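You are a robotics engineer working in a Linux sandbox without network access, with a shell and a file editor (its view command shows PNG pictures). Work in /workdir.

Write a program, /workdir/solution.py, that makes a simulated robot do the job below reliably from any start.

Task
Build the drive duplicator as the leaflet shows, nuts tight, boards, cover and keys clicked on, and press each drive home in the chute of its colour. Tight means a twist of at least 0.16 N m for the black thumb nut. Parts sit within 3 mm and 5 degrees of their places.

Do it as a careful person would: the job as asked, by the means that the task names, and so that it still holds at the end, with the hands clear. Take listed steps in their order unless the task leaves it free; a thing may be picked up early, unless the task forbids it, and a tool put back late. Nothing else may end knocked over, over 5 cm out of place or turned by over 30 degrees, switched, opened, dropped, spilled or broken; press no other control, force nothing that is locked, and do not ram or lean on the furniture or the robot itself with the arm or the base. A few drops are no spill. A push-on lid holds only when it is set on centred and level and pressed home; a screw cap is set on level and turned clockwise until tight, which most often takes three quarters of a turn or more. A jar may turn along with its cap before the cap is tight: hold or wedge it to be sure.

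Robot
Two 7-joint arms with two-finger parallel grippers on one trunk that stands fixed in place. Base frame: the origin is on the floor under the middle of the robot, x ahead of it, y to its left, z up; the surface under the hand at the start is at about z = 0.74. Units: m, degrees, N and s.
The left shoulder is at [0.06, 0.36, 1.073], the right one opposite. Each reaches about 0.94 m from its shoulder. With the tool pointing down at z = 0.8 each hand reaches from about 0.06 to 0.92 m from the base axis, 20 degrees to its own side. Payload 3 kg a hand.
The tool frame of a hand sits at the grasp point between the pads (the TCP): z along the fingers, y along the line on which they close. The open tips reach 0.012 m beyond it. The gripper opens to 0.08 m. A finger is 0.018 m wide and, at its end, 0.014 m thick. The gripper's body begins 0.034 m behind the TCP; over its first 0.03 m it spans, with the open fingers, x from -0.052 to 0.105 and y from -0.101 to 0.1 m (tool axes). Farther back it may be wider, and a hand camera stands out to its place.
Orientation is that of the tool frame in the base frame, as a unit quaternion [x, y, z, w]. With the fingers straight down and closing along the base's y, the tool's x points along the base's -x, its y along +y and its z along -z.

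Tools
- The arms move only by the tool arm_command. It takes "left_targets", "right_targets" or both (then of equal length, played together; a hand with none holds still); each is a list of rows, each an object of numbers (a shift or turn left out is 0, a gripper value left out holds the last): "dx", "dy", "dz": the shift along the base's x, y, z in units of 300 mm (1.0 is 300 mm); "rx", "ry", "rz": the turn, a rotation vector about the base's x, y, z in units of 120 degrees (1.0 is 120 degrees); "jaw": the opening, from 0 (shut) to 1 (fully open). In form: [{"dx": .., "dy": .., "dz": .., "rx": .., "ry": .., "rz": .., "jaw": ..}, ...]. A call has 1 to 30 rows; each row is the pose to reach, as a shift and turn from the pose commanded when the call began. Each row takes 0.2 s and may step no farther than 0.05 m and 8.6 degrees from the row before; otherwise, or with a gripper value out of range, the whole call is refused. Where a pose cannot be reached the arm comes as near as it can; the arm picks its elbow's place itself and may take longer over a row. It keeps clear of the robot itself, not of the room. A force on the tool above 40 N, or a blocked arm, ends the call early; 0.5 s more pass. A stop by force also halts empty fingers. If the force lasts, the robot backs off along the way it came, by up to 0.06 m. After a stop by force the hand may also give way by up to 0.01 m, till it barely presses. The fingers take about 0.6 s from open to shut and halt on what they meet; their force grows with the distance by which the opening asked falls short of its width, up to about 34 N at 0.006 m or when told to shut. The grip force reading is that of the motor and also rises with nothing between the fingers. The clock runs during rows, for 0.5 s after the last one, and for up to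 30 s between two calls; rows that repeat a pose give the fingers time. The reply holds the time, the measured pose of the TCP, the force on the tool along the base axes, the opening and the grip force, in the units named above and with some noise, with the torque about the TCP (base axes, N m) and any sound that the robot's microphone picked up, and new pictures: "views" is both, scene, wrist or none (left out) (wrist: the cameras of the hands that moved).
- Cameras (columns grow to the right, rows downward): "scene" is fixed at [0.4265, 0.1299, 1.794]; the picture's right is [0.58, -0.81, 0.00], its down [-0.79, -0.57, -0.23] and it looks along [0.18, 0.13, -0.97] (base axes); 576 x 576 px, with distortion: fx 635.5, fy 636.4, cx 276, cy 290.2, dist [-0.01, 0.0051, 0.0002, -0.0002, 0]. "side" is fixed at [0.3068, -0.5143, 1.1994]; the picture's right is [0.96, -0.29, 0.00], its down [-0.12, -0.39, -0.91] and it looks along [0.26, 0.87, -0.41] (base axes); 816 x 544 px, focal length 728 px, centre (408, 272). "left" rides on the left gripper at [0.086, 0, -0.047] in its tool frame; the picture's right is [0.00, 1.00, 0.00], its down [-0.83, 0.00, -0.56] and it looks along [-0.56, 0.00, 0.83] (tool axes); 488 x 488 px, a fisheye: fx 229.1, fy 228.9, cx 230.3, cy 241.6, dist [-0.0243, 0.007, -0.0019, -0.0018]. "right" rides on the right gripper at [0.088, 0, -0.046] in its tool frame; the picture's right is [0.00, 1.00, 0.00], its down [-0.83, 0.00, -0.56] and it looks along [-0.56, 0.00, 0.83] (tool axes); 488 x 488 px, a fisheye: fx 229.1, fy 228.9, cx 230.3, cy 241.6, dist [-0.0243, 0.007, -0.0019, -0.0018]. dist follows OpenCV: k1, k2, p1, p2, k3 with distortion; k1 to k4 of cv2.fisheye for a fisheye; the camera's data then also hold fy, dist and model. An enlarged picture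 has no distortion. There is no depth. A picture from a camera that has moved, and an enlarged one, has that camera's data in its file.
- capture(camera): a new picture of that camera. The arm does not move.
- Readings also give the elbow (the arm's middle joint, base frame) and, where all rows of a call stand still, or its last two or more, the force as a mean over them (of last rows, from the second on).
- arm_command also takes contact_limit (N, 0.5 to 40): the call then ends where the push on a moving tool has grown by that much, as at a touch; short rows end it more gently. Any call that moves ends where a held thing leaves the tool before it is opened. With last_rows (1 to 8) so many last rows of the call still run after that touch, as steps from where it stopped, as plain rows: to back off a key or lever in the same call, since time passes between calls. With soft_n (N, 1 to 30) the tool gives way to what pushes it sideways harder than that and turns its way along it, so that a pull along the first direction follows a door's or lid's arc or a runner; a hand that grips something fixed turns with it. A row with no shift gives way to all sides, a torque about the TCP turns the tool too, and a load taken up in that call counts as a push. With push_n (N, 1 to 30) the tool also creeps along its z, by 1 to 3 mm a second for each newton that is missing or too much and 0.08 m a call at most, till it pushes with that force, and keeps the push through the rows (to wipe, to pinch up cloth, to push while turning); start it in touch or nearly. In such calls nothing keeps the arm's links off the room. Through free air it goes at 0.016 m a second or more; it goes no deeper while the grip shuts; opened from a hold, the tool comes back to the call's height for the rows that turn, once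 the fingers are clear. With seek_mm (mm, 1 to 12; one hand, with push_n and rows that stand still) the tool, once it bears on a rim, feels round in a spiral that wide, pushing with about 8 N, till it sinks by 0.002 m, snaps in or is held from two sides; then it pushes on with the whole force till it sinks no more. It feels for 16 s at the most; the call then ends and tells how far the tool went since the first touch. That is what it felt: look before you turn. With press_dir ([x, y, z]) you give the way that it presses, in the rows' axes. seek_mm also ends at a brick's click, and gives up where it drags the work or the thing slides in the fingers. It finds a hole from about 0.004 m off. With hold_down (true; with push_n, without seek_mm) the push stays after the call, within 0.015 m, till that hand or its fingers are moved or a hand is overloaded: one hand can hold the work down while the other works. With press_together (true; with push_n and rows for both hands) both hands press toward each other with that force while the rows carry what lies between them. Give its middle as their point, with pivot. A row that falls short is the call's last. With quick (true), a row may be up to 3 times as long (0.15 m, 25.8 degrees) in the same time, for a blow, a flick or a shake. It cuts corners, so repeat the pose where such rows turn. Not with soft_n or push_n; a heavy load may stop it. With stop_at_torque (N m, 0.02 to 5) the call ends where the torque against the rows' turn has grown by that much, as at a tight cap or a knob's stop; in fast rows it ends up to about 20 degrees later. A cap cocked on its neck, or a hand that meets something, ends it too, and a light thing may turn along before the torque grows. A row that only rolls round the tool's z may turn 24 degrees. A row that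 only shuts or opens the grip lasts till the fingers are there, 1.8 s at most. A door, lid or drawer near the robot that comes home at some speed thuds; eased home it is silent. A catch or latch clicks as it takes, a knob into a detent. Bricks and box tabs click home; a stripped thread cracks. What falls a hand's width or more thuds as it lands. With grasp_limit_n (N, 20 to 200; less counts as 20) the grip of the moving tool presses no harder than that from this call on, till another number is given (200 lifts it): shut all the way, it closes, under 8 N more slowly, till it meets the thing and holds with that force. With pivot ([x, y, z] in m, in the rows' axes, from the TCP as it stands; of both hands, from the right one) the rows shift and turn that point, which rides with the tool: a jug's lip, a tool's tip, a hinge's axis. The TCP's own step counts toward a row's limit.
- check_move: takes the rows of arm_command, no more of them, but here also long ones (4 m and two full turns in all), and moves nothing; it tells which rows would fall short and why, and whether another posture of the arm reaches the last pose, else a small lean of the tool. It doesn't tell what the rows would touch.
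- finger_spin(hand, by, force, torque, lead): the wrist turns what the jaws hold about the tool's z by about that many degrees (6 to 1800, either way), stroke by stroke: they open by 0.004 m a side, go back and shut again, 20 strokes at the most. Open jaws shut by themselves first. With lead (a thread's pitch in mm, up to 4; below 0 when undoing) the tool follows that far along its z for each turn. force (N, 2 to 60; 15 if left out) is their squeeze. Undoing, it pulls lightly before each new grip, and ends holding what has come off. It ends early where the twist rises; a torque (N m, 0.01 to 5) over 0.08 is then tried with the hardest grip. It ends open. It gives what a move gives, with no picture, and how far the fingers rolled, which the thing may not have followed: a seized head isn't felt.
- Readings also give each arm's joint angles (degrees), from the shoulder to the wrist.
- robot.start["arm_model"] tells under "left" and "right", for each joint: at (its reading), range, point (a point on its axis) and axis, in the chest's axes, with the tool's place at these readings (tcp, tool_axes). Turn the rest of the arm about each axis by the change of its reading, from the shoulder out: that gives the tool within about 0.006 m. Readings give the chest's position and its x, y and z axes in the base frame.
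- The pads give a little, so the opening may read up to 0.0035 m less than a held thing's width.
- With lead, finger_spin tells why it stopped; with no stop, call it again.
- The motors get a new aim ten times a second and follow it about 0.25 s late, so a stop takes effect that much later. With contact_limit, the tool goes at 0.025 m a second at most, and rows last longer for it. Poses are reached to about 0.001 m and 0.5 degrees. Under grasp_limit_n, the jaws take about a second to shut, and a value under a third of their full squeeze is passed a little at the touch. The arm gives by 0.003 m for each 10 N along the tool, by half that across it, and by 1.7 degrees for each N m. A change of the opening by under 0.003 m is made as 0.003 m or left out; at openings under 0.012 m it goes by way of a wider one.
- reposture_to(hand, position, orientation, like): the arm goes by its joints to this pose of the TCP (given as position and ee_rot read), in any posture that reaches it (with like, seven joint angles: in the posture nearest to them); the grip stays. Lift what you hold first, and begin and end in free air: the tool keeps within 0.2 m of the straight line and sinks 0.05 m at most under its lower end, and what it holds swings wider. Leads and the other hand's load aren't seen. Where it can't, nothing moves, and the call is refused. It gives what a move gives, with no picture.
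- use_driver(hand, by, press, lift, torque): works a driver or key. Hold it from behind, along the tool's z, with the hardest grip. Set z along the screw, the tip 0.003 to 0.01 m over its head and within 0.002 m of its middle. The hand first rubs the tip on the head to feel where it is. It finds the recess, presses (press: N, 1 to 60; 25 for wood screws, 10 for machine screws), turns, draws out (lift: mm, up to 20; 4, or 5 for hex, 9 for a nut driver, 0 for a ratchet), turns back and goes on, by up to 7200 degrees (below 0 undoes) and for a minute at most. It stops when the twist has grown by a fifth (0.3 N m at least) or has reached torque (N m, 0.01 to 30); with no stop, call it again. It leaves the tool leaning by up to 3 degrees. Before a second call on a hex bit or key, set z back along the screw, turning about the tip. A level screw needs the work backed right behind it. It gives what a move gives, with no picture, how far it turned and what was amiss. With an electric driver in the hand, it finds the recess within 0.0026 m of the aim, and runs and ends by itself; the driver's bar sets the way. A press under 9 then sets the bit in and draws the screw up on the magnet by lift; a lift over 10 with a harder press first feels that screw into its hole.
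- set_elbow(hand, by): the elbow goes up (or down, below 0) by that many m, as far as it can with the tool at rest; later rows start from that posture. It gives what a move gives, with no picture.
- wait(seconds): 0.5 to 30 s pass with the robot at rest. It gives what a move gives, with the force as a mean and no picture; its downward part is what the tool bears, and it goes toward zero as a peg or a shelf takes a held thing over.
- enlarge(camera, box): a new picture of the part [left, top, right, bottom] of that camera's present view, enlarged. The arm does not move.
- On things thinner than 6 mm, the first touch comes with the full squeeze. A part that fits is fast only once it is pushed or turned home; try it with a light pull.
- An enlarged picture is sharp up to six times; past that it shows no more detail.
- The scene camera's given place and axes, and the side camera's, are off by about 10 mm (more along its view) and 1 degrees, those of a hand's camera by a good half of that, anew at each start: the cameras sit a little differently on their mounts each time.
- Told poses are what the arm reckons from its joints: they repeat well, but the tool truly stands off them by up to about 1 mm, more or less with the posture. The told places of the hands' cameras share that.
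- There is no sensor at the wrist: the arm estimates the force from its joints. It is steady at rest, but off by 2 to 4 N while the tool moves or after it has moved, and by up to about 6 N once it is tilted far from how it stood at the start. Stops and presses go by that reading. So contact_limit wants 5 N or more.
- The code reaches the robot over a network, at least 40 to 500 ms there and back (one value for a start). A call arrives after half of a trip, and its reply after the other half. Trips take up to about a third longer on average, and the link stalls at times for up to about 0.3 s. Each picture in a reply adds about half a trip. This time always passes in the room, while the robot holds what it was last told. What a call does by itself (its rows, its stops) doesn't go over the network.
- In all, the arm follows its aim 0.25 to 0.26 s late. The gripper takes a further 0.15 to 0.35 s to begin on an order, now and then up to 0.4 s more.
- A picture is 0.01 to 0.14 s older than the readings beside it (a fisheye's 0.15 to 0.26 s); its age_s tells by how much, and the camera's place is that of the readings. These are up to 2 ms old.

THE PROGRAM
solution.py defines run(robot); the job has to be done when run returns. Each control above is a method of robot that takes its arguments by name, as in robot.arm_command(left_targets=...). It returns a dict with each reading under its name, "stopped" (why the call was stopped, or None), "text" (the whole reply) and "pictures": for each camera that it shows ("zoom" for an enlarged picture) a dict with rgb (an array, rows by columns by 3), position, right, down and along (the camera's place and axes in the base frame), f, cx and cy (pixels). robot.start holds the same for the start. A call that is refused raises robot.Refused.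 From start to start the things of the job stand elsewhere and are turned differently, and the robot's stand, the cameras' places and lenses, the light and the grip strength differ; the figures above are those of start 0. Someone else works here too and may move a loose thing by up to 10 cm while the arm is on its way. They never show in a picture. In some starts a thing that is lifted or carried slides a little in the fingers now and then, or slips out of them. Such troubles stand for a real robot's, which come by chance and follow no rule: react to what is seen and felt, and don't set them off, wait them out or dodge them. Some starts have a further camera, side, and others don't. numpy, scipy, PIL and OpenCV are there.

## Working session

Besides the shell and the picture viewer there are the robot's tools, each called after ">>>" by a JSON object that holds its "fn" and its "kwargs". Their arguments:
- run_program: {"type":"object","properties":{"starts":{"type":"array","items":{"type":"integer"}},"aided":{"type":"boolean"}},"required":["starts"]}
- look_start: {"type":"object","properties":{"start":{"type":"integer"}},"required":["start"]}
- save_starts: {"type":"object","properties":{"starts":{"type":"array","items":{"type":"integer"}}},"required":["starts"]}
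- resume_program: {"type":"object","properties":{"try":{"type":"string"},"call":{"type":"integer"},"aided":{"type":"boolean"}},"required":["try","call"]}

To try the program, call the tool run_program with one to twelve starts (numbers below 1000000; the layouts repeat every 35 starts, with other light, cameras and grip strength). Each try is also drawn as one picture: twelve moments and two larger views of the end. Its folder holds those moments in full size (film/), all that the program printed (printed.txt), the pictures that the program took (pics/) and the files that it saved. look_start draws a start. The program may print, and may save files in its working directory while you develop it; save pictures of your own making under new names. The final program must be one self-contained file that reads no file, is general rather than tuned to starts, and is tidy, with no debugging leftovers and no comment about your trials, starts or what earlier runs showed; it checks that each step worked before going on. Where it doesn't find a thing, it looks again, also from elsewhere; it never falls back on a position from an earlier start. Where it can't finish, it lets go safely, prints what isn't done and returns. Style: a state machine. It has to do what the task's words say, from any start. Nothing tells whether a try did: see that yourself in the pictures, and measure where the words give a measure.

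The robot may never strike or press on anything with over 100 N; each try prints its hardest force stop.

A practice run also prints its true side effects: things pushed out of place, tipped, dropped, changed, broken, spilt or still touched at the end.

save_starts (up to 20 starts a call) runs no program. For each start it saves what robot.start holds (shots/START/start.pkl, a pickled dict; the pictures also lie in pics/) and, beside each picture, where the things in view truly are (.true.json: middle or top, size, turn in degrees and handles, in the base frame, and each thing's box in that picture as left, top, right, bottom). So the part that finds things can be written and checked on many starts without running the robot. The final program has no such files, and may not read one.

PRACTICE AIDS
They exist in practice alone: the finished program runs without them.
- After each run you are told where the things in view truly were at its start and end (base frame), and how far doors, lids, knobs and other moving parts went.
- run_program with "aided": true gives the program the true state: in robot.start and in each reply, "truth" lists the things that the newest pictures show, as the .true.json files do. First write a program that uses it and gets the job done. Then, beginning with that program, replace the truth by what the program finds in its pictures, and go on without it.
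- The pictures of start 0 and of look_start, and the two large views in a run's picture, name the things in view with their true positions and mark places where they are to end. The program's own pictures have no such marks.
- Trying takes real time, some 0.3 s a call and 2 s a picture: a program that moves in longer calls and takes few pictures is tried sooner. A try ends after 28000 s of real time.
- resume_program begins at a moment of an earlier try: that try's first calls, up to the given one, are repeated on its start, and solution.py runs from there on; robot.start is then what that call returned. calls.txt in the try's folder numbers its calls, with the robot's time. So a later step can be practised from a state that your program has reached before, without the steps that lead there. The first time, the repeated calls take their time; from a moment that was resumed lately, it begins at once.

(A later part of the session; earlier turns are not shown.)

```bash
cd /workdir && cat src/d_fit.py src/e_arm.py src/f_plan.py
```

```text
# ---------------------------------------------------------------- fitting a shape to the edges in pictures

def tones(rgb):
    """Brightness and two colour channels in which a step counts alike in light and in shade."""
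    return cv2.transform(np.log(rgb.astype(np.float32) + 14), TONES)


def total(image):
    return cv2.transform(image, np.ones((1, image.shape[2]), np.float32))


def sample(image, uv):
    flat = np.ascontiguousarray(uv, np.float32).reshape(-1, uv.shape[-2] if uv.ndim > 2 else 1, 2)
    parts = [cv2.remap(image, flat[i:i + 30000], None, cv2.INTER_LINEAR, borderMode=cv2.BORDER_REPLICATE)
             for i in range(0, len(flat), 30000)]
    return np.concatenate(parts).reshape(uv.shape[:-1] + image.shape[2:])


@functools.lru_cache(maxsize=14)
def smoothed(view, sigma):
    return tones(cv2.GaussianBlur(view.rgb.astype(np.float32), (0, 0), sigma))


def directions(image, faint):
    """The direction of the edge in each pixel, as cosine and sine of twice its angle, short where it is faint."""
    gx, gy = (cv2.Sobel(image, cv2.CV_32F, *order, scale=1 / 8) for order in ((1, 0), (0, 1)))
    a, b = total(gx * gx - gy * gy), 2 * total(gx * gy)
    length = cv2.magnitude(a, b) + np.float32(faint ** 2)
    return cv2.merge([a / length, b / length])


@functools.lru_cache(maxsize=8)
def edge_directions(view, sigma):
    return directions(smoothed(view, sigma), 0.03 / sigma)


class Outline:
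    """The edge points of a shape at the pose T that one view shows, less those behind other things."""

    def __init__(self, view, shape, T, screens=(), most=420):
        eye = view.T[:3, 3]
        index, points = shape.visible(apply(inv(T), eye))
        world = apply(T, points)
        uv = view.project(world)
        step = view.project(world + 0.2 * MM * shape.along[index] @ T[:3, :3].T) - uv
        scale = view.f[0] * MM / np.linalg.norm(world - eye, axis=1)
        keep = view.inside(uv, 4) & (np.linalg.norm(step, axis=1) > 0.05 * scale)
        keep &= (world - eye) @ view.T[:3, 2] > 0
        for other, at, grow in list(screens) + view.screens:
            back = inv(at)
            keep[keep] = ~other.hides(apply(back, world[keep]), apply(back, eye), grow)
        keep = np.flatnonzero(keep)
        if len(keep) > most:
            keep = keep[np.linspace(0, len(keep) - 1, most).astype(int)]
        self.view, self.index, self.points, self.uv = view, index[keep], points[keep], uv[keep]
        self.weight = shape.weight[self.index]
        self.along = unit(step[keep])
        self.normal = self.along[:, ::-1] * [1, -1]
        self.scale = float(np.median(scale[keep])) if len(keep) else 1.0

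    def steps(self, reach):
        """The strength of the picture's steps across each edge point, up to reach pixels to either side."""
        gap = max(0.5, reach / 14)
        image = smoothed(self.view, 0.7 if gap < 1 else 1.4)
        offsets = np.arange(-math.ceil(reach / gap) - 2, math.ceil(reach / gap) + 3) * gap
        line = self.uv[:, None] + offsets[:, None] * self.normal[:, None]
        wide = np.clip(0.3 * self.scale, 1.0, 2.0)
        profile = sum(sample(image, line + k * wide * self.along[:, None]) for k in (-1, 0, 1)) / 3
        return offsets[2:-2], np.linalg.norm(profile[:, 3:-1] + 0.5 * profile[:, 4:]
                                             - profile[:, 1:-3] - 0.5 * profile[:, :-4], axis=2) / (2 * gap)

    def match(self, reach):
        """Finds the step nearest to each edge point; a point without one gets no trust."""
        offsets, strength = self.steps(reach)
        floor = 1.5 * np.percentile(strength, 30) + 0.004
        peak = np.zeros(strength.shape, bool)
        peak[:, 1:-1] = (strength[:, 1:-1] >= strength[:, :-2]) & (strength[:, 1:-1] > strength[:, 2:])
        clear = np.maximum(strength - floor, 0)
        merit = peak * clear / (clear + 0.05) * np.exp(-1.2 * (offsets / reach) ** 2)
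        k = np.clip(merit.argmax(1), 1, len(offsets) - 2)
        n = np.arange(len(k))
        before, at, after = strength[n, k - 1], strength[n, k], strength[n, k + 1]
        fine = np.clip(0.5 * (before - after) / np.minimum(before - 2 * at + after, -1e-9), -0.5, 0.5)
        self.reach, self.offset = reach, offsets[k] + fine * (offsets[1] - offsets[0])
        self.found = self.uv + self.offset[:, None] * self.normal
        self.trust = (merit[n, k] > 0) * clear[n, k] / (clear[n, k] + 0.012)
        return self

    def misses(self, T):
        return np.sum((self.view.project(apply(T, self.points)) - self.found) * self.normal, 1)

    def support(self):
        """The share of the edge points that have a step in the picture right on them."""
        near = np.abs(self.offset) < 0.7 + 0.25 * self.scale
        return float(np.sum(self.weight * near * np.minimum(1, 2 * self.trust))), float(np.sum(self.weight))


def twist(x):
    """The pose for a shift in mm and a turn in degrees."""
    return pose(np.asarray(x[:3]) * MM, rot(np.radians(x[3:6])))


def untwist(T):
    return np.r_[T[:3, 3] / MM, np.degrees(rotvec(T))]


def adjust(sights, x, spread, reaches, screens=()):
    """Changes the numbers x until in each sight (view, shape, placing) the shape lies on the view's edges.

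    placing(x, view) gives the shape's pose, spread how far each number may be from nought, and reaches how
    far (mm) each round looks for an edge. Gives the numbers and the share of the edges that were found."""
    stiff = np.diag(1 / np.asarray(spread, float) ** 2)
    for reach in tuple(reaches) + (None,):
        outlines = [(Outline(view, shape, placing(x, view), screens), placing) for view, shape, placing in sights]
        outlines = [(o.match(max(2.0, (reach or 0.5) * o.scale)), placing) for o, placing in outlines
                    if len(o.index) >= 8]
        if not outlines:
            return x, 0.0
        for _ in range(3 if reach else 0):
            normal, pull = stiff.copy(), stiff @ x
            for o, placing in outlines:
                r = o.misses(placing(x, o.view))
                J = np.stack([o.misses(placing(x + 0.02 * e, o.view)) - r for e in np.eye(len(x))], 1) / 0.02
                w = o.weight * o.trust / (1 + (r / (0.3 * o.reach)) ** 2) ** 2
                w *= min(1.0, 24 / len(r)) / (0.25 ** 2 + (0.06 * o.scale) ** 2)
                normal += J.T @ (J * w[:, None])
                pull += J.T @ (w * r)
            x = x - np.linalg.solve(normal, pull)
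    found, sought = np.sum([o.support() for o, _ in outlines], 0)
    return x, found / sought


def fit(views, shape, T, spread, reaches=(2.0, 1.0, 0.5, 0.4), screens=(), prior=None):
    """The shape's pose, sought from T on, and its share of edges found.

    spread tells how far it may be from prior, in mm and degrees along the shape's own axes."""
    pivot, back = pose(shape.middle), pose(-shape.middle)
    frame = (T if prior is None else prior) @ pivot
    sights = [(view, shape, lambda x, _: frame @ twist(x) @ back) for view in views]
    x, support = adjust(sights, untwist(inv(frame) @ T @ pivot), spread, reaches, screens)
    return frame @ twist(x) @ back, support


def lattice(axes, reach, step):
    """Shifts of up to reach mm along two axes."""
    n = np.arange(-round(reach / step), round(reach / step) + 1) * step * MM
    return np.stack(np.meshgrid(n, n), -1).reshape(-1, 2) @ np.asarray(axes, float)


def sweep(views, shape, poses, shifts, screens=(), count=3):
    """Tries each pose at each shift, and gives the few at which the pictures' edges run most like the shape's."""
    found = []
    for T in poses:
        score, weight = np.zeros(len(shifts)), 1e-6
        for view in views:
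            o = Outline(view, shape, T, screens, 200)
            if len(o.index) < 8:
                continue
            sigma = 0.7 if o.scale < 2 else 1.4 if o.scale < 5 else 2.8
            world = apply(T, o.points)
            slope = np.stack([view.project(world + 2 * MM * e) - o.uv for e in np.eye(3)], 1) / (2 * MM)
            edges = sample(edge_directions(view, sigma), o.uv[:, None] + shifts @ slope)
            x, y = o.normal.T
            score += np.einsum("nkc,nc->k", edges, np.stack([x * x - y * y, 2 * x * y], 1) * o.weight[:, None])
            weight += o.weight.sum()
        found.append((score.max() / weight, shifted(T, shifts[score.argmax()])))
    return [T for _, T in sorted(found, key=lambda f: -f[0])[:count]]


def best_fit(views, shape, poses, spread, reaches=(1.5, 1.0, 0.5, 0.4), screens=()):
    return max((fit(views, shape, T, spread, reaches, screens) for T in poses), key=lambda found: found[1])
# ---------------------------------------------------------------- the arm's joints and links

class Arm:
    """One arm's kinematics. Its methods take and give many postures (rows of seven angles in degrees) at once."""

    def __init__(self, hand, start):
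        model = start["arm_model"][hand]
        chest = pose(start["chest position"], np.array(start["chest axes"]).T)
        self.side = 1 if hand == "left" else -1
        self.zero = np.array(model["at"], float)
        self.low, self.high = np.array(model["range"], float).T
        self.axis = unit(np.array(model["axis"]) @ chest[:3, :3].T)
        self.point = apply(chest, model["point"])
        u, _, vt = np.linalg.svd(np.array(model["tool_axes"]).T)
        self.tool = chest @ pose(model["tcp"], u @ vt)
        self.shoulder = self.point[0]

    def chain(self, q):
        """The joints' places, their axes and the tool's pose."""
        turn = np.radians(np.atleast_2d(q) - self.zero)
        R, p = np.tile(np.eye(3), (len(turn), 1, 1)), np.zeros((len(turn), 3))
        places, axes = [], []
        for axis, point, angle in zip(self.axis, self.point, turn.T[:, :, None, None]):
            places.append(R @ point + p)
            axes.append(R @ axis)
            K = np.cross(np.eye(3), axis)
            R = R @ (np.eye(3) + np.sin(angle) * K + (1 - np.cos(angle)) * (K @ K))
            p = places[-1] - R @ point
        T = np.tile(np.eye(4), (len(turn), 1, 1))
        T[:, :3, :3], T[:, :3, 3] = R, p
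        return np.stack(places, 1), np.stack(axes, 1), T @ self.tool

    def solve(self, poses, seed=None):
        """Postures with the elbow up that reach these poses, and by how many degrees they stay off the joints' ends."""
        poses = np.asarray(poses).reshape(-1, 4, 4)
        if seed is None:
            out = poses[:, :3, 3] - 0.21 * poses[:, :3, 2] - self.shoulder
            bearing = np.degrees(np.arctan2(out[:, 1], out[:, 0]))
            across = poses[:, :3, 1] - poses[:, :3, 2] * (poses[:, 2, 1] / (poses[:, 2, 2] - 1))[:, None]
            yaw = np.degrees(np.arctan2(-across[:, 0], across[:, 1]))
            q = np.tile([0.0, 10, 0, 110, 0, 60, 0], (len(poses), 1))
            q[:, 0], q[:, 6] = -self.side * bearing, wrap(self.side * (yaw - bearing) + 45) - 45
        else:
            q = np.array(np.broadcast_to(seed, (len(poses), 7)), float)
        for _ in range(20):
            places, axes, T = self.chain(q)
            turn = Rotation.from_matrix(poses[:, :3, :3] @ T[:, :3, :3].transpose(0, 2, 1)).as_rotvec()
            miss = np.hstack([poses[:, :3, 3] - T[:, :3, 3], 0.3 * turn])
            if np.abs(miss).max() < 0.02 * MM:
                break
            J = np.concatenate([np.cross(axes, T[:, None, :3, 3] - places), 0.3 * axes], 2)
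            inverse = J @ np.linalg.inv(J.transpose(0, 2, 1) @ J + 5e-5 * np.eye(6))
            step = (inverse @ miss[:, :, None])[:, :, 0]
            idle = unit(np.eye(7)[2] - (inverse @ J[:, 2, :, None])[:, :, 0])
            slope = np.sum(idle * SPRINGS * (np.radians(q) + step), 1) / (np.sum(idle ** 2 * SPRINGS, 1) + 0.2)
            step -= idle * slope[:, None]
            q += np.degrees(step / np.maximum(1, 2.5 * np.abs(step).max(1, keepdims=True)))
            q[:, 3] = np.maximum(q[:, 3], STRETCHED)
        ends = np.minimum(q - self.low, self.high - q)
        ends[:, 3] = np.minimum(ends[:, 3], q[:, 3] - STRETCHED)
        return q, np.where(np.abs(miss).max(1) < 0.5 * MM, ends.min(1), -1.0)

    def spheres(self, q):
        """Centres of the spheres that hold the links from the elbow to the flange; LINK_RADII has their radii."""
        places, axes, T = self.chain(q)
        elbow, wrist, pin = places[:, 3], places[:, 5], axes[:, 3]
        along, bulge = -self.side * axes[:, 4], -self.side * axes[:, 5]
        z = T[:, :3, 2]
        flange = T[:, :3, 3] - 0.207 * z
        return np.stack([elbow + 0.05 * pin, elbow - 0.05 * pin, wrist - 0.3 * along, wrist - 0.22 * along,
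                         wrist - 0.17 * along + 0.05 * bulge, wrist - 0.11 * along + 0.085 * bulge,
                         wrist - 0.06 * along + 0.09 * bulge, wrist + 0.075 * bulge, wrist,
                         flange - 0.035 * z, flange + 0.02 * z, flange + 0.07 * z], 1), T


STRETCHED = 28.0
SPRINGS = np.array([0, 0, 1, 0, 0.15, 0, 0])
LINK_RADII = np.array([60, 60, 65, 65, 50, 40, 42, 60, 60, 52, 52, 52]) * MM
# ---------------------------------------------------------------- what stands where, and how the hand gets past it

HAND_BOXES = MM * np.array([[(-19, -102, -45), (19, 102, -34)], [(-24, -104, -110), (24, 104, -45)],
                            [(-53, -30, -110), (45, 30, -45)], [(45, -20, -95), (108, 20, -48)]])
HAND_CORNERS = np.array([(x, y, z) for box in HAND_BOXES for x in box[:, 0] for y in box[:, 1] for z in box[:, 2]])
FINGER_BONUS = 3 * MM
LEAST_ROOM = 3.2 * MM
RELEASE = 3 * MM


def box_room(points, low, high):
    d = np.maximum(low - points, points - high)
    return np.linalg.norm(np.maximum(d, 0), axis=-1) + np.minimum(d.max(-1), 0)


def hand_room(points, opening):
    """How far the hand is from these points, given in the tool's frame. The fingers may come nearer than the rest."""
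    x, y, z = points.T
    across = np.abs(y) - opening / 2
    thickness = 13.5 * MM + 0.2 * (12 * MM - z)
    d = np.stack([np.abs(x) - 9 * MM, np.maximum(-across, across - thickness),
                  np.maximum(z - 12 * MM, -36 * MM - z)])
    room = np.linalg.norm(np.maximum(d, 0), axis=0) + np.minimum(d.max(0), 0) + FINGER_BONUS
    return min([room.min()] + [box_room(points, *box).min() for box in HAND_BOXES])


class Thing:
    def __init__(self, kind, T):
        self.kind, self.T, self.seat, self.relays = kind, T, None, 0


class Obstacles:
    """Points that the arm keeps away from, together with the table and the wall on the left."""

    def __init__(self, points, table, wall):
        self.points, self.table, self.wall = points, table, wall
        self.tall = points[points[:, 2] > table + 0.06]

    def near(self, T, reach):
        close = np.abs(self.points[:, :2] - T[:2, 3]).max(1) < reach
        return self.points[close & (self.points[:, 2] > T[2, 3] - reach + 0.1)]

    def hand(self, T, opening, load=None):
        """The room round the hand at the pose T, and round its load (a shape and its pose in the tool's frame)."""
        corners = apply(T, HAND_CORNERS)
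        room = min(corners[:, 2].min() - self.table, self.wall - corners[:, 1].max() - 5 * MM)
        points = self.near(T, 0.17)
        if len(points):
            room = min(room, hand_room(apply(inv(T), points), opening))
        if load:
            shape, at = load[0], T @ load[1]
            corners = apply(at, shape.corners)
            room = min(room, corners[:, 2].min() - self.table, self.wall - corners[:, 1].max())
            points = self.near(at, 0.15)
            if len(points):
                room = min(room, box_room(apply(inv(at), points), shape.low, shape.high).min())
        return room

    def links(self, centres):
        room = np.minimum(centres[:, 2] - self.table, self.wall - centres[:, 1])
        if len(self.tall):
            room = np.minimum(room, cdist(centres, self.tall).min(1))
        return (room - LINK_RADII).min() - 10 * MM


def pose_costs(arm, poses, rise):
    """What it costs in reach to go down by rise to each of these poses, and the postures at them."""
    q, low = arm.solve(poses)
    _, high = arm.solve([shifted(T, rise * UP) for T in poses], q)
    ends = np.minimum(low, high)
    return q, np.where(ends > 3, 4 * np.exp(-ends / 8) + (q[:, 4] / 90) ** 2, np.inf)


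def room_cost(arm, q, obstacles, opening, rise):
    """What it costs in room to go straight down by rise to the posture q."""
    centres, T = arm.spheres(q)
    room = obstacles.links(centres[0])
    for up in (0, 0.15, 0.4, 0.7, 1):
        room = min(room, obstacles.hand(shifted(T[0], up * rise * UP), opening))
        if room < LEAST_ROOM:
            return np.inf
    return 3 * math.exp((LEAST_ROOM - room) / (2 * MM))


class Approach:
    """How one hand can come down, in each of these grips, on a part that has one of the poses in places.

    The room is worked out only as needed. Tool poses at which something went wrong before cost more."""

    def __init__(self, hand, grips, places, obstacles, rise, picking, mishaps):
        self.hand, self.grips, self.places = hand, grips, places
        self.obstacles, self.rise, self.picking, self.known = obstacles, rise, picking, {}
        poses = np.array([at @ (grip.first if picking else grip.T) for grip in grips for at in places])
        q, costs = pose_costs(hand.arm, poses, rise)
        for T in mishaps:
            costs += 4 * (np.linalg.norm((poses - T)[:, :3] * (1, 1, 1, 25), axis=(1, 2)) < 0.6)
        self.postures, self.costs = q.reshape(len(grips), -1, 7), costs.reshape(len(grips), -1)

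    def best(self, number):
        """The cost, the part's pose and the posture of the best way to come down in this grip."""
        if number not in self.known:
            grip, best = self.grips[number], (np.inf, None, None)
            opening = grip.opening if self.picking else grip.width + RELEASE
            for i in np.argsort(self.costs[number]):
                cost, q = self.costs[number, i], self.postures[number, i]
                if cost < best[0]:
                    cost += room_cost(self.hand.arm, q, self.obstacles, opening, self.rise)
                    best = min(best, (cost, self.places[i], q), key=lambda way: way[0])
            self.known[number] = best
        return self.known[number]


class Plan:
    """The cheapest grip in which a hand can both pick a thing up and put it down."""

    def __init__(self, thing, pick, put, bar=np.inf):
        self.thing, self.hand, self.rise, self.cost = thing, pick.hand, put.rise, np.inf
        own = np.array([grip.cost for grip in pick.grips])
        bounds = own + pick.costs.min(1) + put.costs.min(1)
        for i in np.argsort(bounds):
            if bounds[i] < min(bar, self.cost) and pick.best(i)[0] < np.inf:
                cost = own[i] + pick.best(i)[0] + put.best(i)[0]
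                if cost < self.cost:
                    self.cost, self.grip = cost, pick.grips[i]
                    (_, self.start, self.first), (_, self.goal, self.last) = pick.best(i), put.best(i)


def cheapest(thing, picks, puts, bar=np.inf):
    """The best of the hands' plans that costs less than bar, or None."""
    best = None
    for pick, put in zip(picks, puts):
        plan = Plan(thing, pick, put, bar)
        if plan.cost < bar:
            best, bar = plan, plan.cost
    return best


def way(arm, q0, q1):
    """Postures that take the tool from q0 to q1 along a straight line, turning about the upright."""
    share = np.linspace(0, 1, 13)[:, None]
    along = arm.chain(q0 + share * (q1 - q0))[2]
    yaw = np.unwrap([yaw_of(T[:3, :3] @ DOWN) for T in along], period=360)
    A, B = (pose(along[i, :3, 3], rot_z(-yaw[i]) @ along[i, :3, :3]) for i in (0, -1))
    lean = math.degrees(math.acos(min(1.0, -max(A[2, 2], B[2, 2]))))
    n = math.ceil(max(np.linalg.norm(B[:3, 3] - A[:3, 3]) / 0.3, abs(yaw[-1] - yaw[0]) * lean / 3500,
                      np.abs(q1 - q0)[:6].max() / 70, 0.1))
    share = np.arange(1, n + 1) / n
    poses = [blend(A, B, s) for s in share]
    for T, s in zip(poses, share):
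        T[:3, :3] = rot_z(yaw[0] + s * (yaw[-1] - yaw[0])) @ T[:3, :3]
    even = q0 + share[:, None] * (q1 - q0)
    q, ends = arm.solve(poses, even)
    good = (ends > 2) & (np.abs(q - even).max(1) < 50)
    good[-1] = False
    return np.where(good[:, None], q, even)


def way_room(arm, postures, obstacles, opening, load):
    steps = [np.linspace(a, b, 2 + int(np.abs(b - a).max() / 5)) for a, b in zip(postures, postures[1:])]
    return min(min(obstacles.links(centres), obstacles.hand(T, opening, load))
               for centres, T in zip(*arm.spheres(np.vstack(steps))))


def raised(arm, q, height):
    """The posture with the tool at least that high, drawn in toward the shoulder as far as need be."""
    T = arm.chain(q)[2][0]
    if T[2, 3] > height - 15 * MM:
        return q
    inward = unit((arm.shoulder - T[:3, 3]) * [1, 1, 0])
    above, ends = arm.solve([shifted(T, (height - T[2, 3]) * UP + d * inward) for d in np.arange(8) * 0.02], q)
    return above[np.argmax(ends > 3)] if np.any(ends > 3) else q


def route(arm, q0, q1, obstacles, opening, load):
    """The postures by which the tool gets from q0 to q1 as low as is safe, and the room on that way."""
    wanted = min([25 * MM] + [0.7 * way_room(arm, [q, q], obstacles, opening, load) for q in (q0, q1)])
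    best = None
    for height in (0, 0.09, 0.13, 0.17, 0.21, 0.26, 0.31, 0.36):
        first, last = (raised(arm, q, obstacles.table + height) for q in (q0, q1))
        postures = [q0] + [first] * (first is not q0) + list(way(arm, first, last)) + [q1] * (last is not q1)
        room = way_room(arm, postures, obstacles, opening, load)
        if best is None or room > best[1]:
            best = postures[1:], room
        if room >= wanted:
            break
    return best
```

```bash
cd /workdir && cat src/g_hand.py src/h_find.py
```

```text
# ---------------------------------------------------------------- one hand with its camera

def finger_shape():
    """One finger, standing on its side: x away from the other finger, y along the tool's z."""
    s = Shape()
    s.solids.append(Solid([(0, -45), (27, -45), (14, 12), (0, 12)], -10.5, 10.5))
    return s.done()


def palm_shape():
    s = Shape()
    s.solids.append(Solid(rectangle(-20, 20, -102, 102), -110, -34))
    return s.done()


def pads_shape():
    """The edges of the black pads that the camera sees when the fingers are open."""
    s, front = Shape(0.7), (1, 0, 0)
    s.solids = PALM.solids
    for side in (-1, 1):
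        s.edge((8.8, side * 49, -3.5), (8.8, side * 49, 8), front, front)
        s.edge((8.8, side * 41, 9.3), (8.8, side * 48, 9.3), front, front)
        s.edge((7.5, side * 48.8, -5), (-7, side * 48.8, -5), -UP, -UP)
        s.edge((-8.8, side * 41, -5.25), (-8.8, side * 47.5, -5.25), -UP, -UP)
    return s.done()


FINGER, PALM = finger_shape(), palm_shape()
PADS = pads_shape()
FINGER_AXES = np.array([[0.0, 0, 1], [1, 0, 0], [0, 1, 0]])


class Trouble(Exception):
    """A step did not go as it should."""


class Hand:
    def __init__(self, robot, name, readings):
        self.robot, self.name, self.readings = robot, name, readings
        self.arm = Arm(name, robot.start)
        self.lens = View(robot.start["pictures"][name])
        self.mount = inv(self.pose) @ self.lens.told
        self.fix, self.grey = np.eye(4), PLATE_TONES
        self.aim, self.jaw = self.pose, OPEN
        self.thing, self.grip, self.hold, self.clicks = None, None, None, 0

    def read(self, what):
        return np.array(self.readings[self.name + "_" + what], float)

    @property
    def pose(self):
        return pose(self.read("position"), Rotation.from_quat(self.read("ee_rot")).as_matrix())

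    @property
    def posture(self):
        return self.read("joint angles")

    @property
    def width(self):
        return float(self.read("grip_width"))

    @property
    def load(self):
        return (self.thing.kind.shape, self.hold) if self.thing else None

    def call(self, control, **arguments):
        try:
            reply = getattr(self.robot, control)(**arguments)
        except self.robot.Refused as refusal:
            raise Trouble(f"{control} was refused: {refusal}")
        self.readings.update(reply)
        self.clicks += len(re.findall(r"heard:.*(snap|click)", reply["text"]))
        return reply

    def move(self, *goals, step=30 * MM, turn=7.0, rest=0, **options):
        """Goes straight through these poses; a number among them is an opening. Gives why it stopped short, or None."""
        path = [(self.aim, self.jaw)]
        for goal in goals:
            start, jaw = path[-1]
            if np.ndim(goal):
                length = np.linalg.norm(goal[:3, 3] - start[:3, 3])
                n = math.ceil(max(length / step, angle_between(start, goal) / turn, 0.1))
                path += [(blend(start, goal, (i + 1) / n), jaw) for i in range(n)]
            else:
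                path.append((start, float(np.clip(goal, 0, OPEN))))
        path = path[1:] + path[-1:] * rest
        for first in range(0, len(path), 30):
            rows = []
            for T, self.jaw in path[first:first + 30]:
                numbers = np.r_[(T[:3, 3] - self.aim[:3, 3]) / 0.3, np.degrees(rotvec(T @ inv(self.aim))) / 120,
                                self.jaw / OPEN]
                rows.append(dict(zip(("dx", "dy", "dz", "rx", "ry", "rz", "jaw"), numbers.tolist())))
            stopped = self.call("arm_command", **{self.name + "_targets": rows}, **options)["stopped"]
            self.aim = self.pose if stopped or "push_n" in options else T
            if stopped:
                return stopped
        return None

    def lift(self, by, **options):
        return self.move(shifted(self.aim, by * UP), **options)

    def push(self, force, rows=12, **options):
        return self.move(rest=rows, push_n=force, press_dir=[0, 0, -1], **options)

    def swing(self, q):
        """Goes by the joints to the posture q. Gives why it stopped short, or None."""
        T = self.arm.chain(q)[2][0]
        stopped = self.call("reposture_to", hand=self.name, position=T[:3, 3].tolist(), like=list(map(float, q)),
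                            orientation=Rotation.from_matrix(T[:3, :3]).as_quat().tolist())["stopped"]
        self.aim = self.pose
        return stopped

    def settle(self):
        self.call("wait", seconds=0.5)

    def view(self, picture):
        view = View(picture)
        view.T, view.tool, view.grey = view.told @ self.fix, view.told @ inv(self.mount), self.grey
        view.screens = [(PALM, view.tool, MM)] + [
            (FINGER, view.tool @ place(yaw=yaw) @ pose((0, self.width / 2, 0), FINGER_AXES), 0.7 * MM) for yaw in HALF]
        self.aim = view.tool
        return view

    def capture(self):
        return self.view(self.call("capture", camera=self.name)["pictures"][self.name])

    def enlarge(self, middle, half):
        half = int(np.clip(half, 41, 170))
        x, y = np.clip(middle, half, self.lens.size - half).astype(int).tolist()
        return self.view(self.call("enlarge", camera=self.name, box=[x - half, y - half, x + half, y + half])
                         ["pictures"]["zoom"])

    def look(self, points, margin=6 * MM, widest=200):
        """Enlarged pictures that together show these points, none over widest pixels of the camera's own."""
        self.lens.T = self.pose @ self.mount @ self.fix
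        uv = self.lens.project(points)
        edge = margin * self.lens.f[0] / np.linalg.norm(points - self.lens.T[:3, 3], axis=1).min()
        span = np.ptp(uv, axis=0) + 1
        tile = ((uv - uv.min(0)) / span * np.ceil(span / widest)).astype(int) @ [1, 100]
        return [self.enlarge((part.min(0) + part.max(0)) / 2, np.ptp(part, axis=0).max() / 2 + edge)
                for part in (uv[tile == number] for number in np.unique(tile)) if len(part) > len(uv) / 30]
# ---------------------------------------------------------------- searching the table for a shape

BINS = 12


def clear_of_hand(view, uv):
    """Which of these pixels show the table, not the hand."""
    if view.mask is None:
        view.mask = np.ones(view.rgb.shape[:2], np.uint8)
        for shape, T, _ in view.screens:
            corners = apply(inv(view.T) @ T, shape.solids[0].corners)
            lines = np.linspace(corners[:, None], corners[None], 9).reshape(-1, 3)
            seen = view.pixels(lines[lines[:, 2] > 0.2 * np.linalg.norm(lines, axis=1)])
            if len(seen) and (shape is FINGER or not view.model):
                cv2.fillConvexPoly(view.mask, cv2.convexHull(seen.astype(np.int32)), 0)
        view.mask = cv2.erode(view.mask, np.ones((9, 9), np.uint8), borderValue=0)
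    return sample(view.mask, uv) * view.inside(uv) > 0


def edge_maps(views, height, low, high, cell):
    """For each direction, how clearly an edge crosses each cell of a level plane, and where that plane is seen."""
    x, y = (np.arange(a, b, cell) for a, b in zip(low, high))
    maps, seen = np.zeros((BINS, len(x), len(y)), np.float32), np.zeros((len(x), len(y)), bool)
    for view in views:
        rim = np.array([(u, v) for u in (0, 0.5, 1) for v in (0, 0.5, 1)]) * view.size
        rays = view.rays(rim)
        rays[:, 2] = np.minimum(rays[:, 2], -0.1)
        ends = (view.T[:3, 3] + rays * (height - view.T[2, 3]) / rays[:, 2:])[:, :2]
        (i0, j0), (i1, j1) = (np.clip((f(ends, 0) - low) / cell, 0, seen.shape).astype(int) for f in (np.min, np.max))
        if min(i1 - i0, j1 - j0) < 8:
            continue
        uv = np.float32(view.project(np.stack(np.broadcast_arrays(x[i0:i1, None], y[j0:j1], height), -1)))
        valid = cv2.erode(clear_of_hand(view, uv).astype(np.uint8), np.ones((3, 3), np.uint8)) > 0
        blur = 0.5 * cell * view.f[0] / (view.T[2, 3] - height)
        flat = sample(smoothed(view, 0.7 if blur < 1 else 1.4 if blur < 2 else 2.8), uv)
        edges = directions(flat, 0.014) * valid[..., None]
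        clearness = total(edges * edges) + 1e-9
        for k, angle in enumerate(np.arange(BINS) * 2 * np.pi / BINS):
            along = np.maximum(0, edges @ np.float32([-math.cos(angle), math.sin(angle)]))
            np.maximum(maps[k, i0:i1, j0:j1], along * along * along / clearness, out=maps[k, i0:i1, j0:j1])
        seen[i0:i1, j0:j1] |= valid
    return maps, seen


def candidates(views, kind, foot, low, high, count):
    """The likeliest poses of a kind, by the rims of its top, within the corners low and high."""
    shape = kind.shape
    top = np.flatnonzero((shape.a[:, 2] - shape.b[:, 2] > 0.9) & (np.abs(shape.point[:, 2] - kind.top) < 4 * MM))
    top = top[np.linspace(0, len(top) - 1, 56).astype(int)]
    normal = shape.b[top, :2]
    points = shape.point[top, :2] + normal * shape.radius[top, None]
    radius = np.linalg.norm(points, axis=1).max()
    cell = 0.65 * MM + radius / 60
    edge = math.ceil(radius / cell) + 1
    low = np.asarray(low) - edge * cell
    maps, seen = edge_maps(views, foot + kind.top, low, np.asarray(high) + edge * cell, cell)
    crowd = cv2.blur(maps.mean(0), (9, 9))
    for edges in maps:
        edges[:] = np.where(seen, cv2.GaussianBlur(edges, (0, 0), 0.7) - crowd, 0.15)
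    n, m = np.array(seen.shape) - 2 * edge
    best, turn = np.full((n, m), -1.0, np.float32), np.zeros((n, m))
    for yaw in [0] if kind.round else np.linspace(0, 180, round(2 * radius / cell), endpoint=False):
        R = rot_z(yaw)[:2, :2]
        bins = np.round((np.degrees(np.arctan2(normal[:, 1], normal[:, 0])) + yaw) * BINS / 180).astype(int) % BINS
        score = np.zeros((n, m), np.float32)
        for k, (i, j) in zip(bins, edge + np.round(points @ R.T / cell).astype(int)):
            score += maps[k][i:i + n, j:j + m]
        turn[score > best] = yaw
        best = np.maximum(best, score)
    peaks = np.argwhere((best >= cv2.dilate(best, np.ones((9, 9), np.uint8))) & (best > 0.2 * len(top)))
    peaks = peaks[np.argsort(-best[tuple(peaks.T)])[:count]]
    return [(pose((*(low + (p + edge) * cell), foot), rot_z(turn[tuple(p)])), best[tuple(p)] / len(top)) for p in peaks]


def colours(view, kind, paint, T):
    """The tones of a patch of paint, or None where the view doesn't show it."""
    eye = apply(inv(T), view.T[:3, 3])
    uv = view.project(apply(T, paint.points))
    shown = clear_of_hand(view, uv) & (unit(eye - paint.points) @ paint.normal > 0.2)
    shown &= ~kind.shape.hides(paint.points, eye, -0.8 * MM)
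    return tones(sample(view.rgb, uv[None, shown]))[0] - view.grey if shown.mean() > 0.5 else None


def likeness(views, kind, T, paints=None):
    """How well a kind's colours agree with the pictures, from 0 to 1. The best view counts, since others may glare."""
    matches = []
    for paint in paints or kind.paints:
        found = [tones for tones in (colours(view, kind, paint, T) for view in views) if tones is not None]
        if found:
            matches.append(max(map(paint.agreement, found)))
    return np.mean(matches) if matches else 0.0


def showing(views, shape, T):
    """Those of the views that show some of the shape."""
    points = apply(T, np.vstack([shape.corners, shape.middle]))
    return [view for view in views if view.inside(view.project(points)).any()]


def alike(kind, A, B, distance=4 * MM, angle=6):
    """Whether two poses are about the same for a thing of this kind."""
    return np.linalg.norm(A[:3, 3] - B[:3, 3]) < distance and (
        kind.round or min(angle_between(A @ place(yaw=turn), B) for turn in kind.turns) < angle)


def appraise(sets, kind, T):
    """How well the sets of pictures, each taken from one place, bear out a kind near the pose T; and its pose."""
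    shape, fits = kind.shape, []
    spread = (3, 3, 3, 1, 1, 3) if shape is DRIVE else (3, 3, 0.7, 0.3, 0.3, 3)
    for views in sorted(sets, key=lambda views: np.linalg.norm(views[0].T[:3, 3] - T[:3, 3]))[:3]:
        views = showing(views, shape, T)
        if any(clear_of_hand(view, view.project(apply(T, [kind.top * UP])))[0] for view in views):
            rough, = sweep(views, shape, [T], lattice(np.eye(3)[:2], 4, 1))
            found, support = fit(views, shape, rough, spread, (1.5, 1.0, 0.7))
            fits.append((support * likeness(views, kind, found) ** 0.7, found))
    if not fits:
        return 0.0, T
    fits.sort(key=lambda found: -found[0])
    return np.mean([score for score, _ in fits[:2]]), fits[0][1]


def search(sets, kinds, low, high, count=6):
    """Sightings (score, kind, pose) of these kinds, which have one shape, between the corners low and high."""
    shape, sightings, tried = kinds[0].shape, [], []
    everywhere = [view for views in sets for view in views]
    for views in sets:
        below, reach = views[0].T[:2, 3], 0.85 * (views[0].T[2, 3] - TABLE)
        near, far = np.maximum(low, below - reach), np.minimum(high, below + reach)
        if np.any(far - near < 0.02):
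            continue
        for T, _ in candidates(views, kinds[0], TABLE + 4 * MM * (shape is DRIVE), near, far, count):
            if any(alike(kinds[0], T, other, 2 * MM, 2) for other in tried):
                continue
            tried.append(T)
            for kind in kinds:
                for turned in [T @ place(yaw=yaw) for yaw in (HALF if len(kind.turns) == 1 else (0,))]:
                    if likeness(showing(everywhere, shape, T), kind, turned) > 0.3:
                        score, found = appraise(sets, kind, turned)
                        sightings.append((score, kind, found))
    return sightings


def overlap(kind, T, other, at):
    """Whether two things at these poses would stand in each other."""
    return any(np.mean(box_room(apply(inv(B) @ A, a.skin), b.low, b.high) < 0) > 0.3
               for a, A, b, B in ((kind.shape, T, other.shape, at), (other.shape, at, kind.shape, T)))


def choose(sightings, wanted, taken=()):
    """The best sightings, as many of each kind as the list wanted names. Small things give way to large ones."""
    wanted, chosen = list(wanted), []
    for score, kind, T in sorted(sightings, key=lambda s: -s[0] - 2 * np.ptp(s[1].shape.corners, axis=0).max()):
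        if score > 0.3 and kind in wanted and not any(overlap(kind, T, other.kind, other.T)
                                                      for other in chosen + list(taken)):
            wanted.remove(kind)
            chosen.append(Thing(kind, T))
    return chosen


def stereo(views, things):
    """Points above the table, apart from these things, in whole pictures that were taken side by side."""
    first = views[0]
    known = np.zeros(first.rgb.shape[:2], np.uint8)
    for thing in things:
        for solid in thing.kind.shape.solids:
            hull = cv2.convexHull(first.project(apply(thing.T, solid.corners)).astype(np.int32))
            cv2.fillConvexPoly(known, hull, 1)
    uv = np.stack(np.meshgrid(*(np.arange(0, n, 2.0) for n in first.size)), -1)
    rays, eye = first.rays(uv), first.T[:3, 3]
    valid = (rays[..., 2] < -0.55) & ((rays @ first.tool[:3, :3]) @ (0.2, 0, 1) > 0.1) & clear_of_hand(first, uv)
    valid &= cv2.dilate(known, np.ones((13, 13), np.uint8))[::2, ::2] == 0
    rays /= -np.minimum(rays[..., 2:], -0.4)
    fine = np.float32(np.stack(np.meshgrid(*(np.arange(n) / 8 for n in first.size)), -1))

    def power(image):
        return cv2.blur(total(image * image), (7, 7))[::2, ::2]

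    own, *rest = (image - cv2.GaussianBlur(image, (0, 0), 3) for image in (smoothed(view, 0.7) for view in views))
    detail = power(own)
    drops = 1 / np.linspace(1 / (eye[2] - TABLE + 0.04), 1 / (eye[2] - TABLE - 0.22), 80)
    costs = np.zeros((len(drops), *detail.shape), np.float32)
    for cost, drop in zip(costs, drops):
        for view, image in zip(views[1:], rest):
            seen = sample(image, sample(np.float32(view.project(eye + drop * rays[::4, ::4])), fine))
            cost += power(own - seen) / (detail + 2e-4) / len(rest)
    best = np.clip(costs.argmin(0), 3, len(drops) - 4)
    far, before, at, after, near = (np.take_along_axis(costs, best[None] + k, 0)[0] for k in (-3, -1, 0, 1, 3))
    for k in range(-4, 5):
        np.put_along_axis(costs, np.clip(best[None] + k, 0, len(drops) - 1), 9, 0)
    valid &= (detail > 4e-4) & (at < 0.5) & (np.minimum(far, near) > at + 0.12) & (costs.min(0) > 1.5 * at + 0.08)
    level = best + np.clip(0.5 * (before - after) / np.maximum(before - 2 * at + after, 1e-6), -1, 1)
    points = eye + rays[valid] * np.interp(level[valid], np.arange(len(drops)), drops)[:, None]
    return points[points[:, 2] > TABLE + 8 * MM]


def columns(clouds, things):
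    """Short posts under those points which two of the clouds agree on and none of these things explain."""
    points = np.vstack(clouds)
    witnesses = sum(cKDTree(cloud).query(points, distance_upper_bound=0.02)[0] < 1 for cloud in clouds)
    points = points[(witnesses > 1) & (cKDTree(points).query_ball_point(points, 7 * MM, return_length=True) >= 8)]
    for thing in things:
        points = points[box_room(apply(inv(thing.T), points), thing.kind.shape.low, thing.kind.shape.high) > 10 * MM]
    cells = np.unique(np.round((points - TABLE * UP) / (7 * MM)), axis=0)
    cells = np.unique(np.vstack([cells, cells - (0, 0, 3), cells - (0, 0, 6)]), axis=0)
    return cells[cells[:, 2] > 0] * 7 * MM + TABLE * UP


def left_edge(wholes):
    """The y of the first long straight line on the left, where the mat ends before the wall, or None."""
    low, cell = np.array([0.62, 0.46]), 2 * MM
    maps, seen = edge_maps(wholes, TABLE, low, (0.9, 0.8), cell)
    share = maps[BINS // 2].sum(0) / np.maximum(seen.sum(0), 40)
    return low[1] + cell * np.argmax(share > 0.75) if share.max() > 0.75 else None


def calibrate(sets, wholes, guess):
    """Finds the error of the camera's mount from sets of pictures of the base and whole ones of the open fingers.

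    Gives it together with the base's pose and the share of edges found."""
    spread = np.array([30, 30, 0.5, 0.1, 0.1, 10, 8, 8, 8, 0.8, 0.8, 0.8])
    seen = []
    for views in sets:
        for view in views:
            view.T = view.told
        for T, _ in candidates(views, BASE, TABLE, guess[:2, 3] - 0.04, guess[:2, 3] + 0.04, 1):
            sight = unit(T[:3, 3] - views[0].T[:3, 3])
            poses = [shifted(T @ place(yaw=half + yaw), depth * MM * sight)
                     for half in HALF for yaw in (-1, 0, 1) for depth in range(-15, 16, 5)]
            poses = sweep(views, BASE.shape, poses, lattice(np.eye(3)[:2], 5, 1))
            seen.append((views[0], *best_fit(views, BASE.shape, poses, (3, 3, 4, 1, 1, 1))))
    if len(seen) < 3:
        return np.eye(4), guess, 0.0
    frame = max(seen, key=lambda found: found[2])[1]
    frame = pose((*frame[:2, 3], TABLE), rot_z(yaw_of(frame)))

    def base(x, view):
        return view.told @ inv(view.told @ twist(x[6:])) @ frame @ twist(x[:6])

    def pads(x, view):
        return view.told @ inv(view.told @ twist(x[6:])) @ view.tool

    def misses(x):
        return np.concatenate([0.3 * x / spread] + [untwist(inv(T) @ base(x, view)) * (2, 2, 1, 1, 1, 4) * support
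                                                    for view, T, support in seen])

    rough = least_squares(lambda x: misses(x - 1), np.ones(12), loss="soft_l1", diff_step=1e-3).x - 1
    sights = [(view, BASE.shape, base) for views in sets for view in views]
    x, _ = adjust(sights, rough, spread, (1.5, 1, 0.7))
    for view in map(copy.copy, wholes):
        view.T, view.screens = view.told, []
        sights.append((view, PADS, pads))
    x, support = adjust(sights, x, spread, (3, 2, 1.5, 1, 0.7, 0.5, 0.4))
    return twist(x[6:]), frame @ twist(x[:6]), support
```

```bash
cd /workdir && cat src/i_cell.py
```

```text
# ---------------------------------------------------------------- the table, and the hands' ways over it

TALLEST = 0.16
PARKS = {"left": (0.25, 0.38, 1.22), "right": (0.25, -0.48, 1.18)}
STATIONS = {"left": ((0.45, 0.36), (0.62, 0.2), (0.78, 0.38)), "right": ((0.45, -0.05), (0.76, 0.1), (0.74, -0.16))}
CORNERS = np.array([(0.22, -0.4), (1.05, 0.7)])
SEATS = [seat for step in LEAFLET for seat in step]
HOVER = 55 * MM
RELAY_COST = 7
RACK = Solid(rectangle(-63, 63, -26, 26), -4, 27)


class Station:
    """Pictures taken from one place above the table: enlarged ones, and whole ones from a little way apart."""

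    def __init__(self, hand, steps):
        hand.settle()
        self.hand, self.wholes = hand, [hand.capture()]
        below = self.wholes[0].project(self.wholes[0].T[:3, 3] - UP)
        self.zooms = [hand.enlarge(below + (x, y), 57) for x in (-100, 0, 100) for y in (-100, 0, 100)]
        start = hand.aim
        for step in steps:
            hand.move(shifted(start, step))
            hand.settle()
            self.wholes.append(hand.capture())


class Cell:
    """What is known of the table. Until it has been surveyed, the hands stay high and away from the wall."""

    def __init__(self, robot):
        readings = dict(robot.start)
        self.hands = [Hand(robot, name, readings) for name in HANDS]
        self.base, self.things, self.mishaps = None, [], []
        self.clutter, self.wall, self.surveyed = NO_POINTS, 0.545, False

    def seated(self):
        return [thing for thing in self.things if thing.seat]

    def assembly(self, without=None):
        """The base with all that is seated on it, as one shape."""
        shape = Shape()
        shape.add(BASE.shape, np.eye(4))
        for thing in self.seated():
            if thing is not without:
                shape.add(thing.kind.shape, inv(self.base.T) @ thing.T, 0.4)
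        return shape.done()

    def move_base(self, T):
        for thing in self.seated():
            thing.T = T @ inv(self.base.T) @ thing.T
        self.base.T = T

    def obstacles(self, without=None):
        if not self.surveyed:
            return Obstacles(NO_POINTS, TABLE + TALLEST, self.wall)
        skins = [apply(thing.T, thing.kind.shape.skin) for thing in self.things + [self.base] if thing is not without]
        return Obstacles(np.vstack(skins + [self.clutter]), TABLE, self.wall)

    def screens(self, thing):
        """The things near this one, which may hide some of it."""
        return [(other.kind.shape, other.T, 0.5 * MM) for other in self.things
                if other is not thing and np.linalg.norm(other.T[:3, 3] - thing.T[:3, 3]) < 0.2]

    # ---- ways

    def travel(self, hand, q):
        """Takes a hand to the posture q, with the other one out of its way."""
        for other in self.hands:
            if other is not hand:
                self.park(other)
        self.follow(hand, q)

    def park(self, hand):
        spot = pose(PARKS[hand.name], DOWN)
        if np.linalg.norm(hand.pose[:3, 3] - spot[:3, 3]) > 0.03:
            self.follow(hand, hand.arm.solve(spot)[0][0])

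    def follow(self, hand, q):
        postures, _ = route(hand.arm, hand.posture, q, self.obstacles(hand.thing), hand.width, hand.load)
        for posture in postures:
            stopped = hand.swing(posture)
            if stopped:
                raise Trouble(f"the {hand.name} arm stopped on its way: {stopped}")

    def viewpoints(self, hand, target, distance, pitch, tilt):
        """Postures, the easiest first, in which the camera is that far from target and tilt degrees off its upright."""
        yaws = np.arange(-180, 180, 20)
        poses = [pose(target + distance * rot_z(yaw) @ rot_y(-tilt) @ UP - R @ hand.mount[:3, 3], R)
                 for yaw, R in ((yaw, tool_down(yaw, pitch)) for yaw in yaws)]
        postures, ends = hand.arm.solve(poses)
        obstacles = self.obstacles(hand.thing)
        cost = np.abs(postures[:, 4]) - np.minimum(ends, 40)
        return [postures[i] for i in np.argsort(cost) if ends[i] > 12 and abs(postures[i, 4]) < 70
                and way_room(hand.arm, [postures[i]] * 2, obstacles, OPEN, None) > 15 * MM]

    # ---- looking over the table

    def overview(self, spots, steps=()):
        """Stations above these spots (hand, place), as far as they can be reached."""
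        stations = []
        for hand, spot in spots:
            postures = self.viewpoints(hand, np.r_[spot, TABLE], 0.4, -20, 0)
            if postures:
                self.travel(hand, postures[0])
                if hand.width < 0.9 * OPEN and not hand.thing:
                    hand.move(OPEN)
                stations.append(Station(hand, [np.multiply(step, (1, hand.arm.side, 1)) for step in steps]))
        return stations

    def all_spots(self):
        return [(hand, spot) for hand in self.hands for spot in STATIONS[hand.name]]

    def orbit(self, hand):
        """Sets of pictures of the base from all round it."""
        sets, target = [], apply(self.base.T, BASE.shape.middle)
        rounds = [sorted(self.viewpoints(hand, target, 0.31, pitch, tilt), key=lambda q: q[6])
                  for pitch, tilt in ((-20, 0), (5, 25))]
        postures = [found[i] for found in rounds if found for i in {0, len(found) // 2, len(found) - 1}]
        for q in sorted(postures, key=lambda q: q[6]):
            self.travel(hand, q)
            hand.settle()
            sets.append(hand.look(apply(self.base.T, BASE.shape.corners), 15 * MM, 150))
        return sets

    def tune(self, hand, stations):
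        """Learns the mount and the colours of a hand's camera from the base, and corrects its pictures."""
        sets, own = self.orbit(hand), [station for station in stations if station.hand is hand]
        fix, T, support = calibrate(sets, [station.wholes[0] for station in own], self.base.T)
        if support < 0.5:
            raise Trouble(f"the {hand.name} camera did not make out the base")
        hand.fix, self.base.T = fix, T
        for view in sum(sets + [station.wholes + station.zooms for station in own], []):
            view.T = view.told @ fix
        plate = [colours(view, BASE, BASE.paints[0], T) for view in sum(sets, [])]
        hand.grey = hand.grey + np.median(np.vstack([tones for tones in plate if tones is not None] or [[0, 0, 0]]), 0)
        for station in own:
            for view in station.zooms:
                view.grey = hand.grey

    def missing(self):
        kinds = [seat.kind for seat in SEATS]
        for thing in self.things:
            kinds.remove(thing.kind)
        return kinds

    def gather(self, stations):
        """Seeks the kinds that are missing in these stations' pictures."""
        sets, wanted, sightings = [station.zooms for station in stations], self.missing(), []
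        for shape in dict.fromkeys(kind.shape for kind in wanted):
            sightings += search(sets, [kind for kind in dict.fromkeys(wanted) if kind.shape is shape], *CORNERS)
        for thing in choose(sightings, wanted, self.things + [self.base]):
            if thing.kind.shape is DRIVE:
                views = showing(sum(sets, []), DRIVE, thing.T)
                thing.T = max((thing.T @ place(yaw=half) for half in HALF),
                              key=lambda T: likeness(views, thing.kind, T, DRIVE_SIDES) + 0.4 * np.sign(T[0, 1]))
            self.things.append(thing)

    def survey(self):
        """Finds the base, the parts, the wall and whatever else stands on the table."""
        stations = self.overview(self.all_spots(), [(0, -0.045, 0), (-0.045, 0, 0)])
        bases = choose(search([station.zooms for station in stations], [BASE], *CORNERS, 1), [BASE])
        if not bases:
            raise Trouble("the base was not found")
        self.base, self.things = bases[0], []
        for hand in self.hands[::-1]:
            self.tune(hand, stations)
        self.gather(stations)
        clouds = [stereo(station.wholes, self.things + [self.base]) for station in stations]
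        racks = [apply(thing.T, RACK.skin()) for thing in self.things if thing.kind.shape is DRIVE]
        self.clutter = np.vstack([columns(clouds, self.things + [self.base])] + racks)
        edge = left_edge([view for station in stations for view in station.wholes])
        self.wall, self.surveyed = edge + 0.028 if edge else self.wall, True

    def confirm(self, stations):
        """Finds the base anew in these stations' pictures, and forgets the loose things that have left their places."""
        sets = [station.zooms for station in stations]

        def covered(thing):
            return any(np.linalg.norm((views[0].T - thing.T)[:2, 3]) < 0.22 for views in sets)

        if covered(self.base):
            whole = Kind(BASE.name, self.assembly(), 7, BASE.paints)
            poses = [self.base.T] + [T @ place(yaw=half) for views in sets for half in HALF for T, _ in
                                     candidates(views, BASE, TABLE, self.base.T[:2, 3] - 0.13, self.base.T[:2, 3] + 0.13, 1)]
            score, T = max((appraise(sets, whole, T) for T in poses if angle_between(T, self.base.T) < 100),
                           key=lambda found: found[0])
            if score > 0.3:
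                self.move_base(T)
        held = [hand.thing for hand in self.hands]
        for thing in [thing for thing in self.things if not thing.seat and thing not in held and covered(thing)]:
            score, thing.T = appraise(sets, thing.kind, thing.T)
            if score < 0.35:
                self.things.remove(thing)

    def refresh(self, spot):
        """Looks again round this spot, and over the whole table if something is missing."""
        spot = np.clip(spot, (0.42, -0.2), (0.8, self.wall - 0.2))
        hand = self.hands[0 if spot[1] > 0.1 else 1]
        for spots in ([(hand, spot), (hand, spot - (0.09, 0.06 * hand.arm.side))], self.all_spots()):
            stations = self.overview(spots)
            self.confirm(stations)
            self.gather(stations)
            if not self.missing():
                break

    # ---- choosing a grip

    def approaches(self, thing, T, rise, picking=False, grips=None, turns=None):
        """Each hand's ways to a thing, were it at the pose T."""
        obstacles = self.obstacles(thing)
        if picking:
            obstacles = Obstacles(np.vstack([obstacles.points, apply(T, thing.kind.shape.skin)]), TABLE, self.wall)
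        places = [T @ place(yaw=turn) for turn in turns or thing.kind.turns]
        return [Approach(hand, grips or thing.kind.grips, places, obstacles, rise, picking, self.mishaps)
                for hand in self.hands]

    def free_places(self, thing, near):
        """For each of a few spots with room for this thing and the fingers, the poses in which it could lie there."""
        grid = np.stack(np.meshgrid(np.arange(0.34, 0.76, 0.02), np.arange(-0.2, self.wall - 0.12, 0.02)), -1)
        grid = grid.reshape(-1, 2)
        radius = np.linalg.norm(thing.kind.shape.corners[:, :2], axis=1).max()
        room = cKDTree(self.obstacles(thing).points[:, :2]).query(grid)[0] - radius
        order = np.argsort(np.linalg.norm(grid - near, axis=1) - 8 * np.minimum(room, 45 * MM))
        spots = []
        for i in order[room[order] > 5 * MM]:
            if len(spots) < 6 and all(np.linalg.norm(grid[i] - spot) > 0.07 for spot in spots):
                spots.append(grid[i])
        yaws = {1: range(0, 360, 45), 2: range(0, 180, 30)}.get(len(thing.kind.turns), [0])
        return [[pose((*spot, TABLE), rot_z(yaw)) for yaw in yaws] for spot in spots]

    def relay(self, thing, picks, puts, bar):
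        """The first of two moves, together cheaper than bar, that take a thing to its seat by way of a free spot."""
        best = None
        for places in self.free_places(thing, (0.5, 0.15)):
            for T in places:
                second = cheapest(thing, self.approaches(thing, T, HOVER, True), puts, bar - RELAY_COST)
                first = second and cheapest(thing, picks, self.approaches(thing, T, 20 * MM),
                                            bar - RELAY_COST - second.cost)
                if first:
                    best, bar = first, RELAY_COST + first.cost + second.cost
            if best:
                best.cost = bar
                break
        return best

    def plan(self, seats):
        """The best next move toward filling one of these seats: the plan, and the seat if it ends there."""
        best, pairs = (np.inf, None, None), []
        for seat in seats:
            for thing in self.things:
                if thing.kind is seat.kind and not thing.seat:
                    picks = self.approaches(thing, thing.T, HOVER, True)
                    puts = self.approaches(thing, shifted(self.base.T @ seat.T, seat.rest * UP),
                                           seat.entry - seat.rest + 10 * MM, turns=HALF if seat.kind is NUT else None)
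                    for put in puts if seat.kind is NUT else ():
                        put.costs[1:] = np.inf
                    pairs.append((thing, picks, puts))
                    plan = cheapest(thing, picks, puts, best[0])
                    best = (plan.cost, plan, seat) if plan else best
        for thing, picks, puts in pairs:
            plan = best[0] > RELAY_COST + 2 and thing.relays < 2 and self.relay(thing, picks, puts, best[0])
            best = (plan.cost, plan, None) if plan else best
        return best[1:]
```

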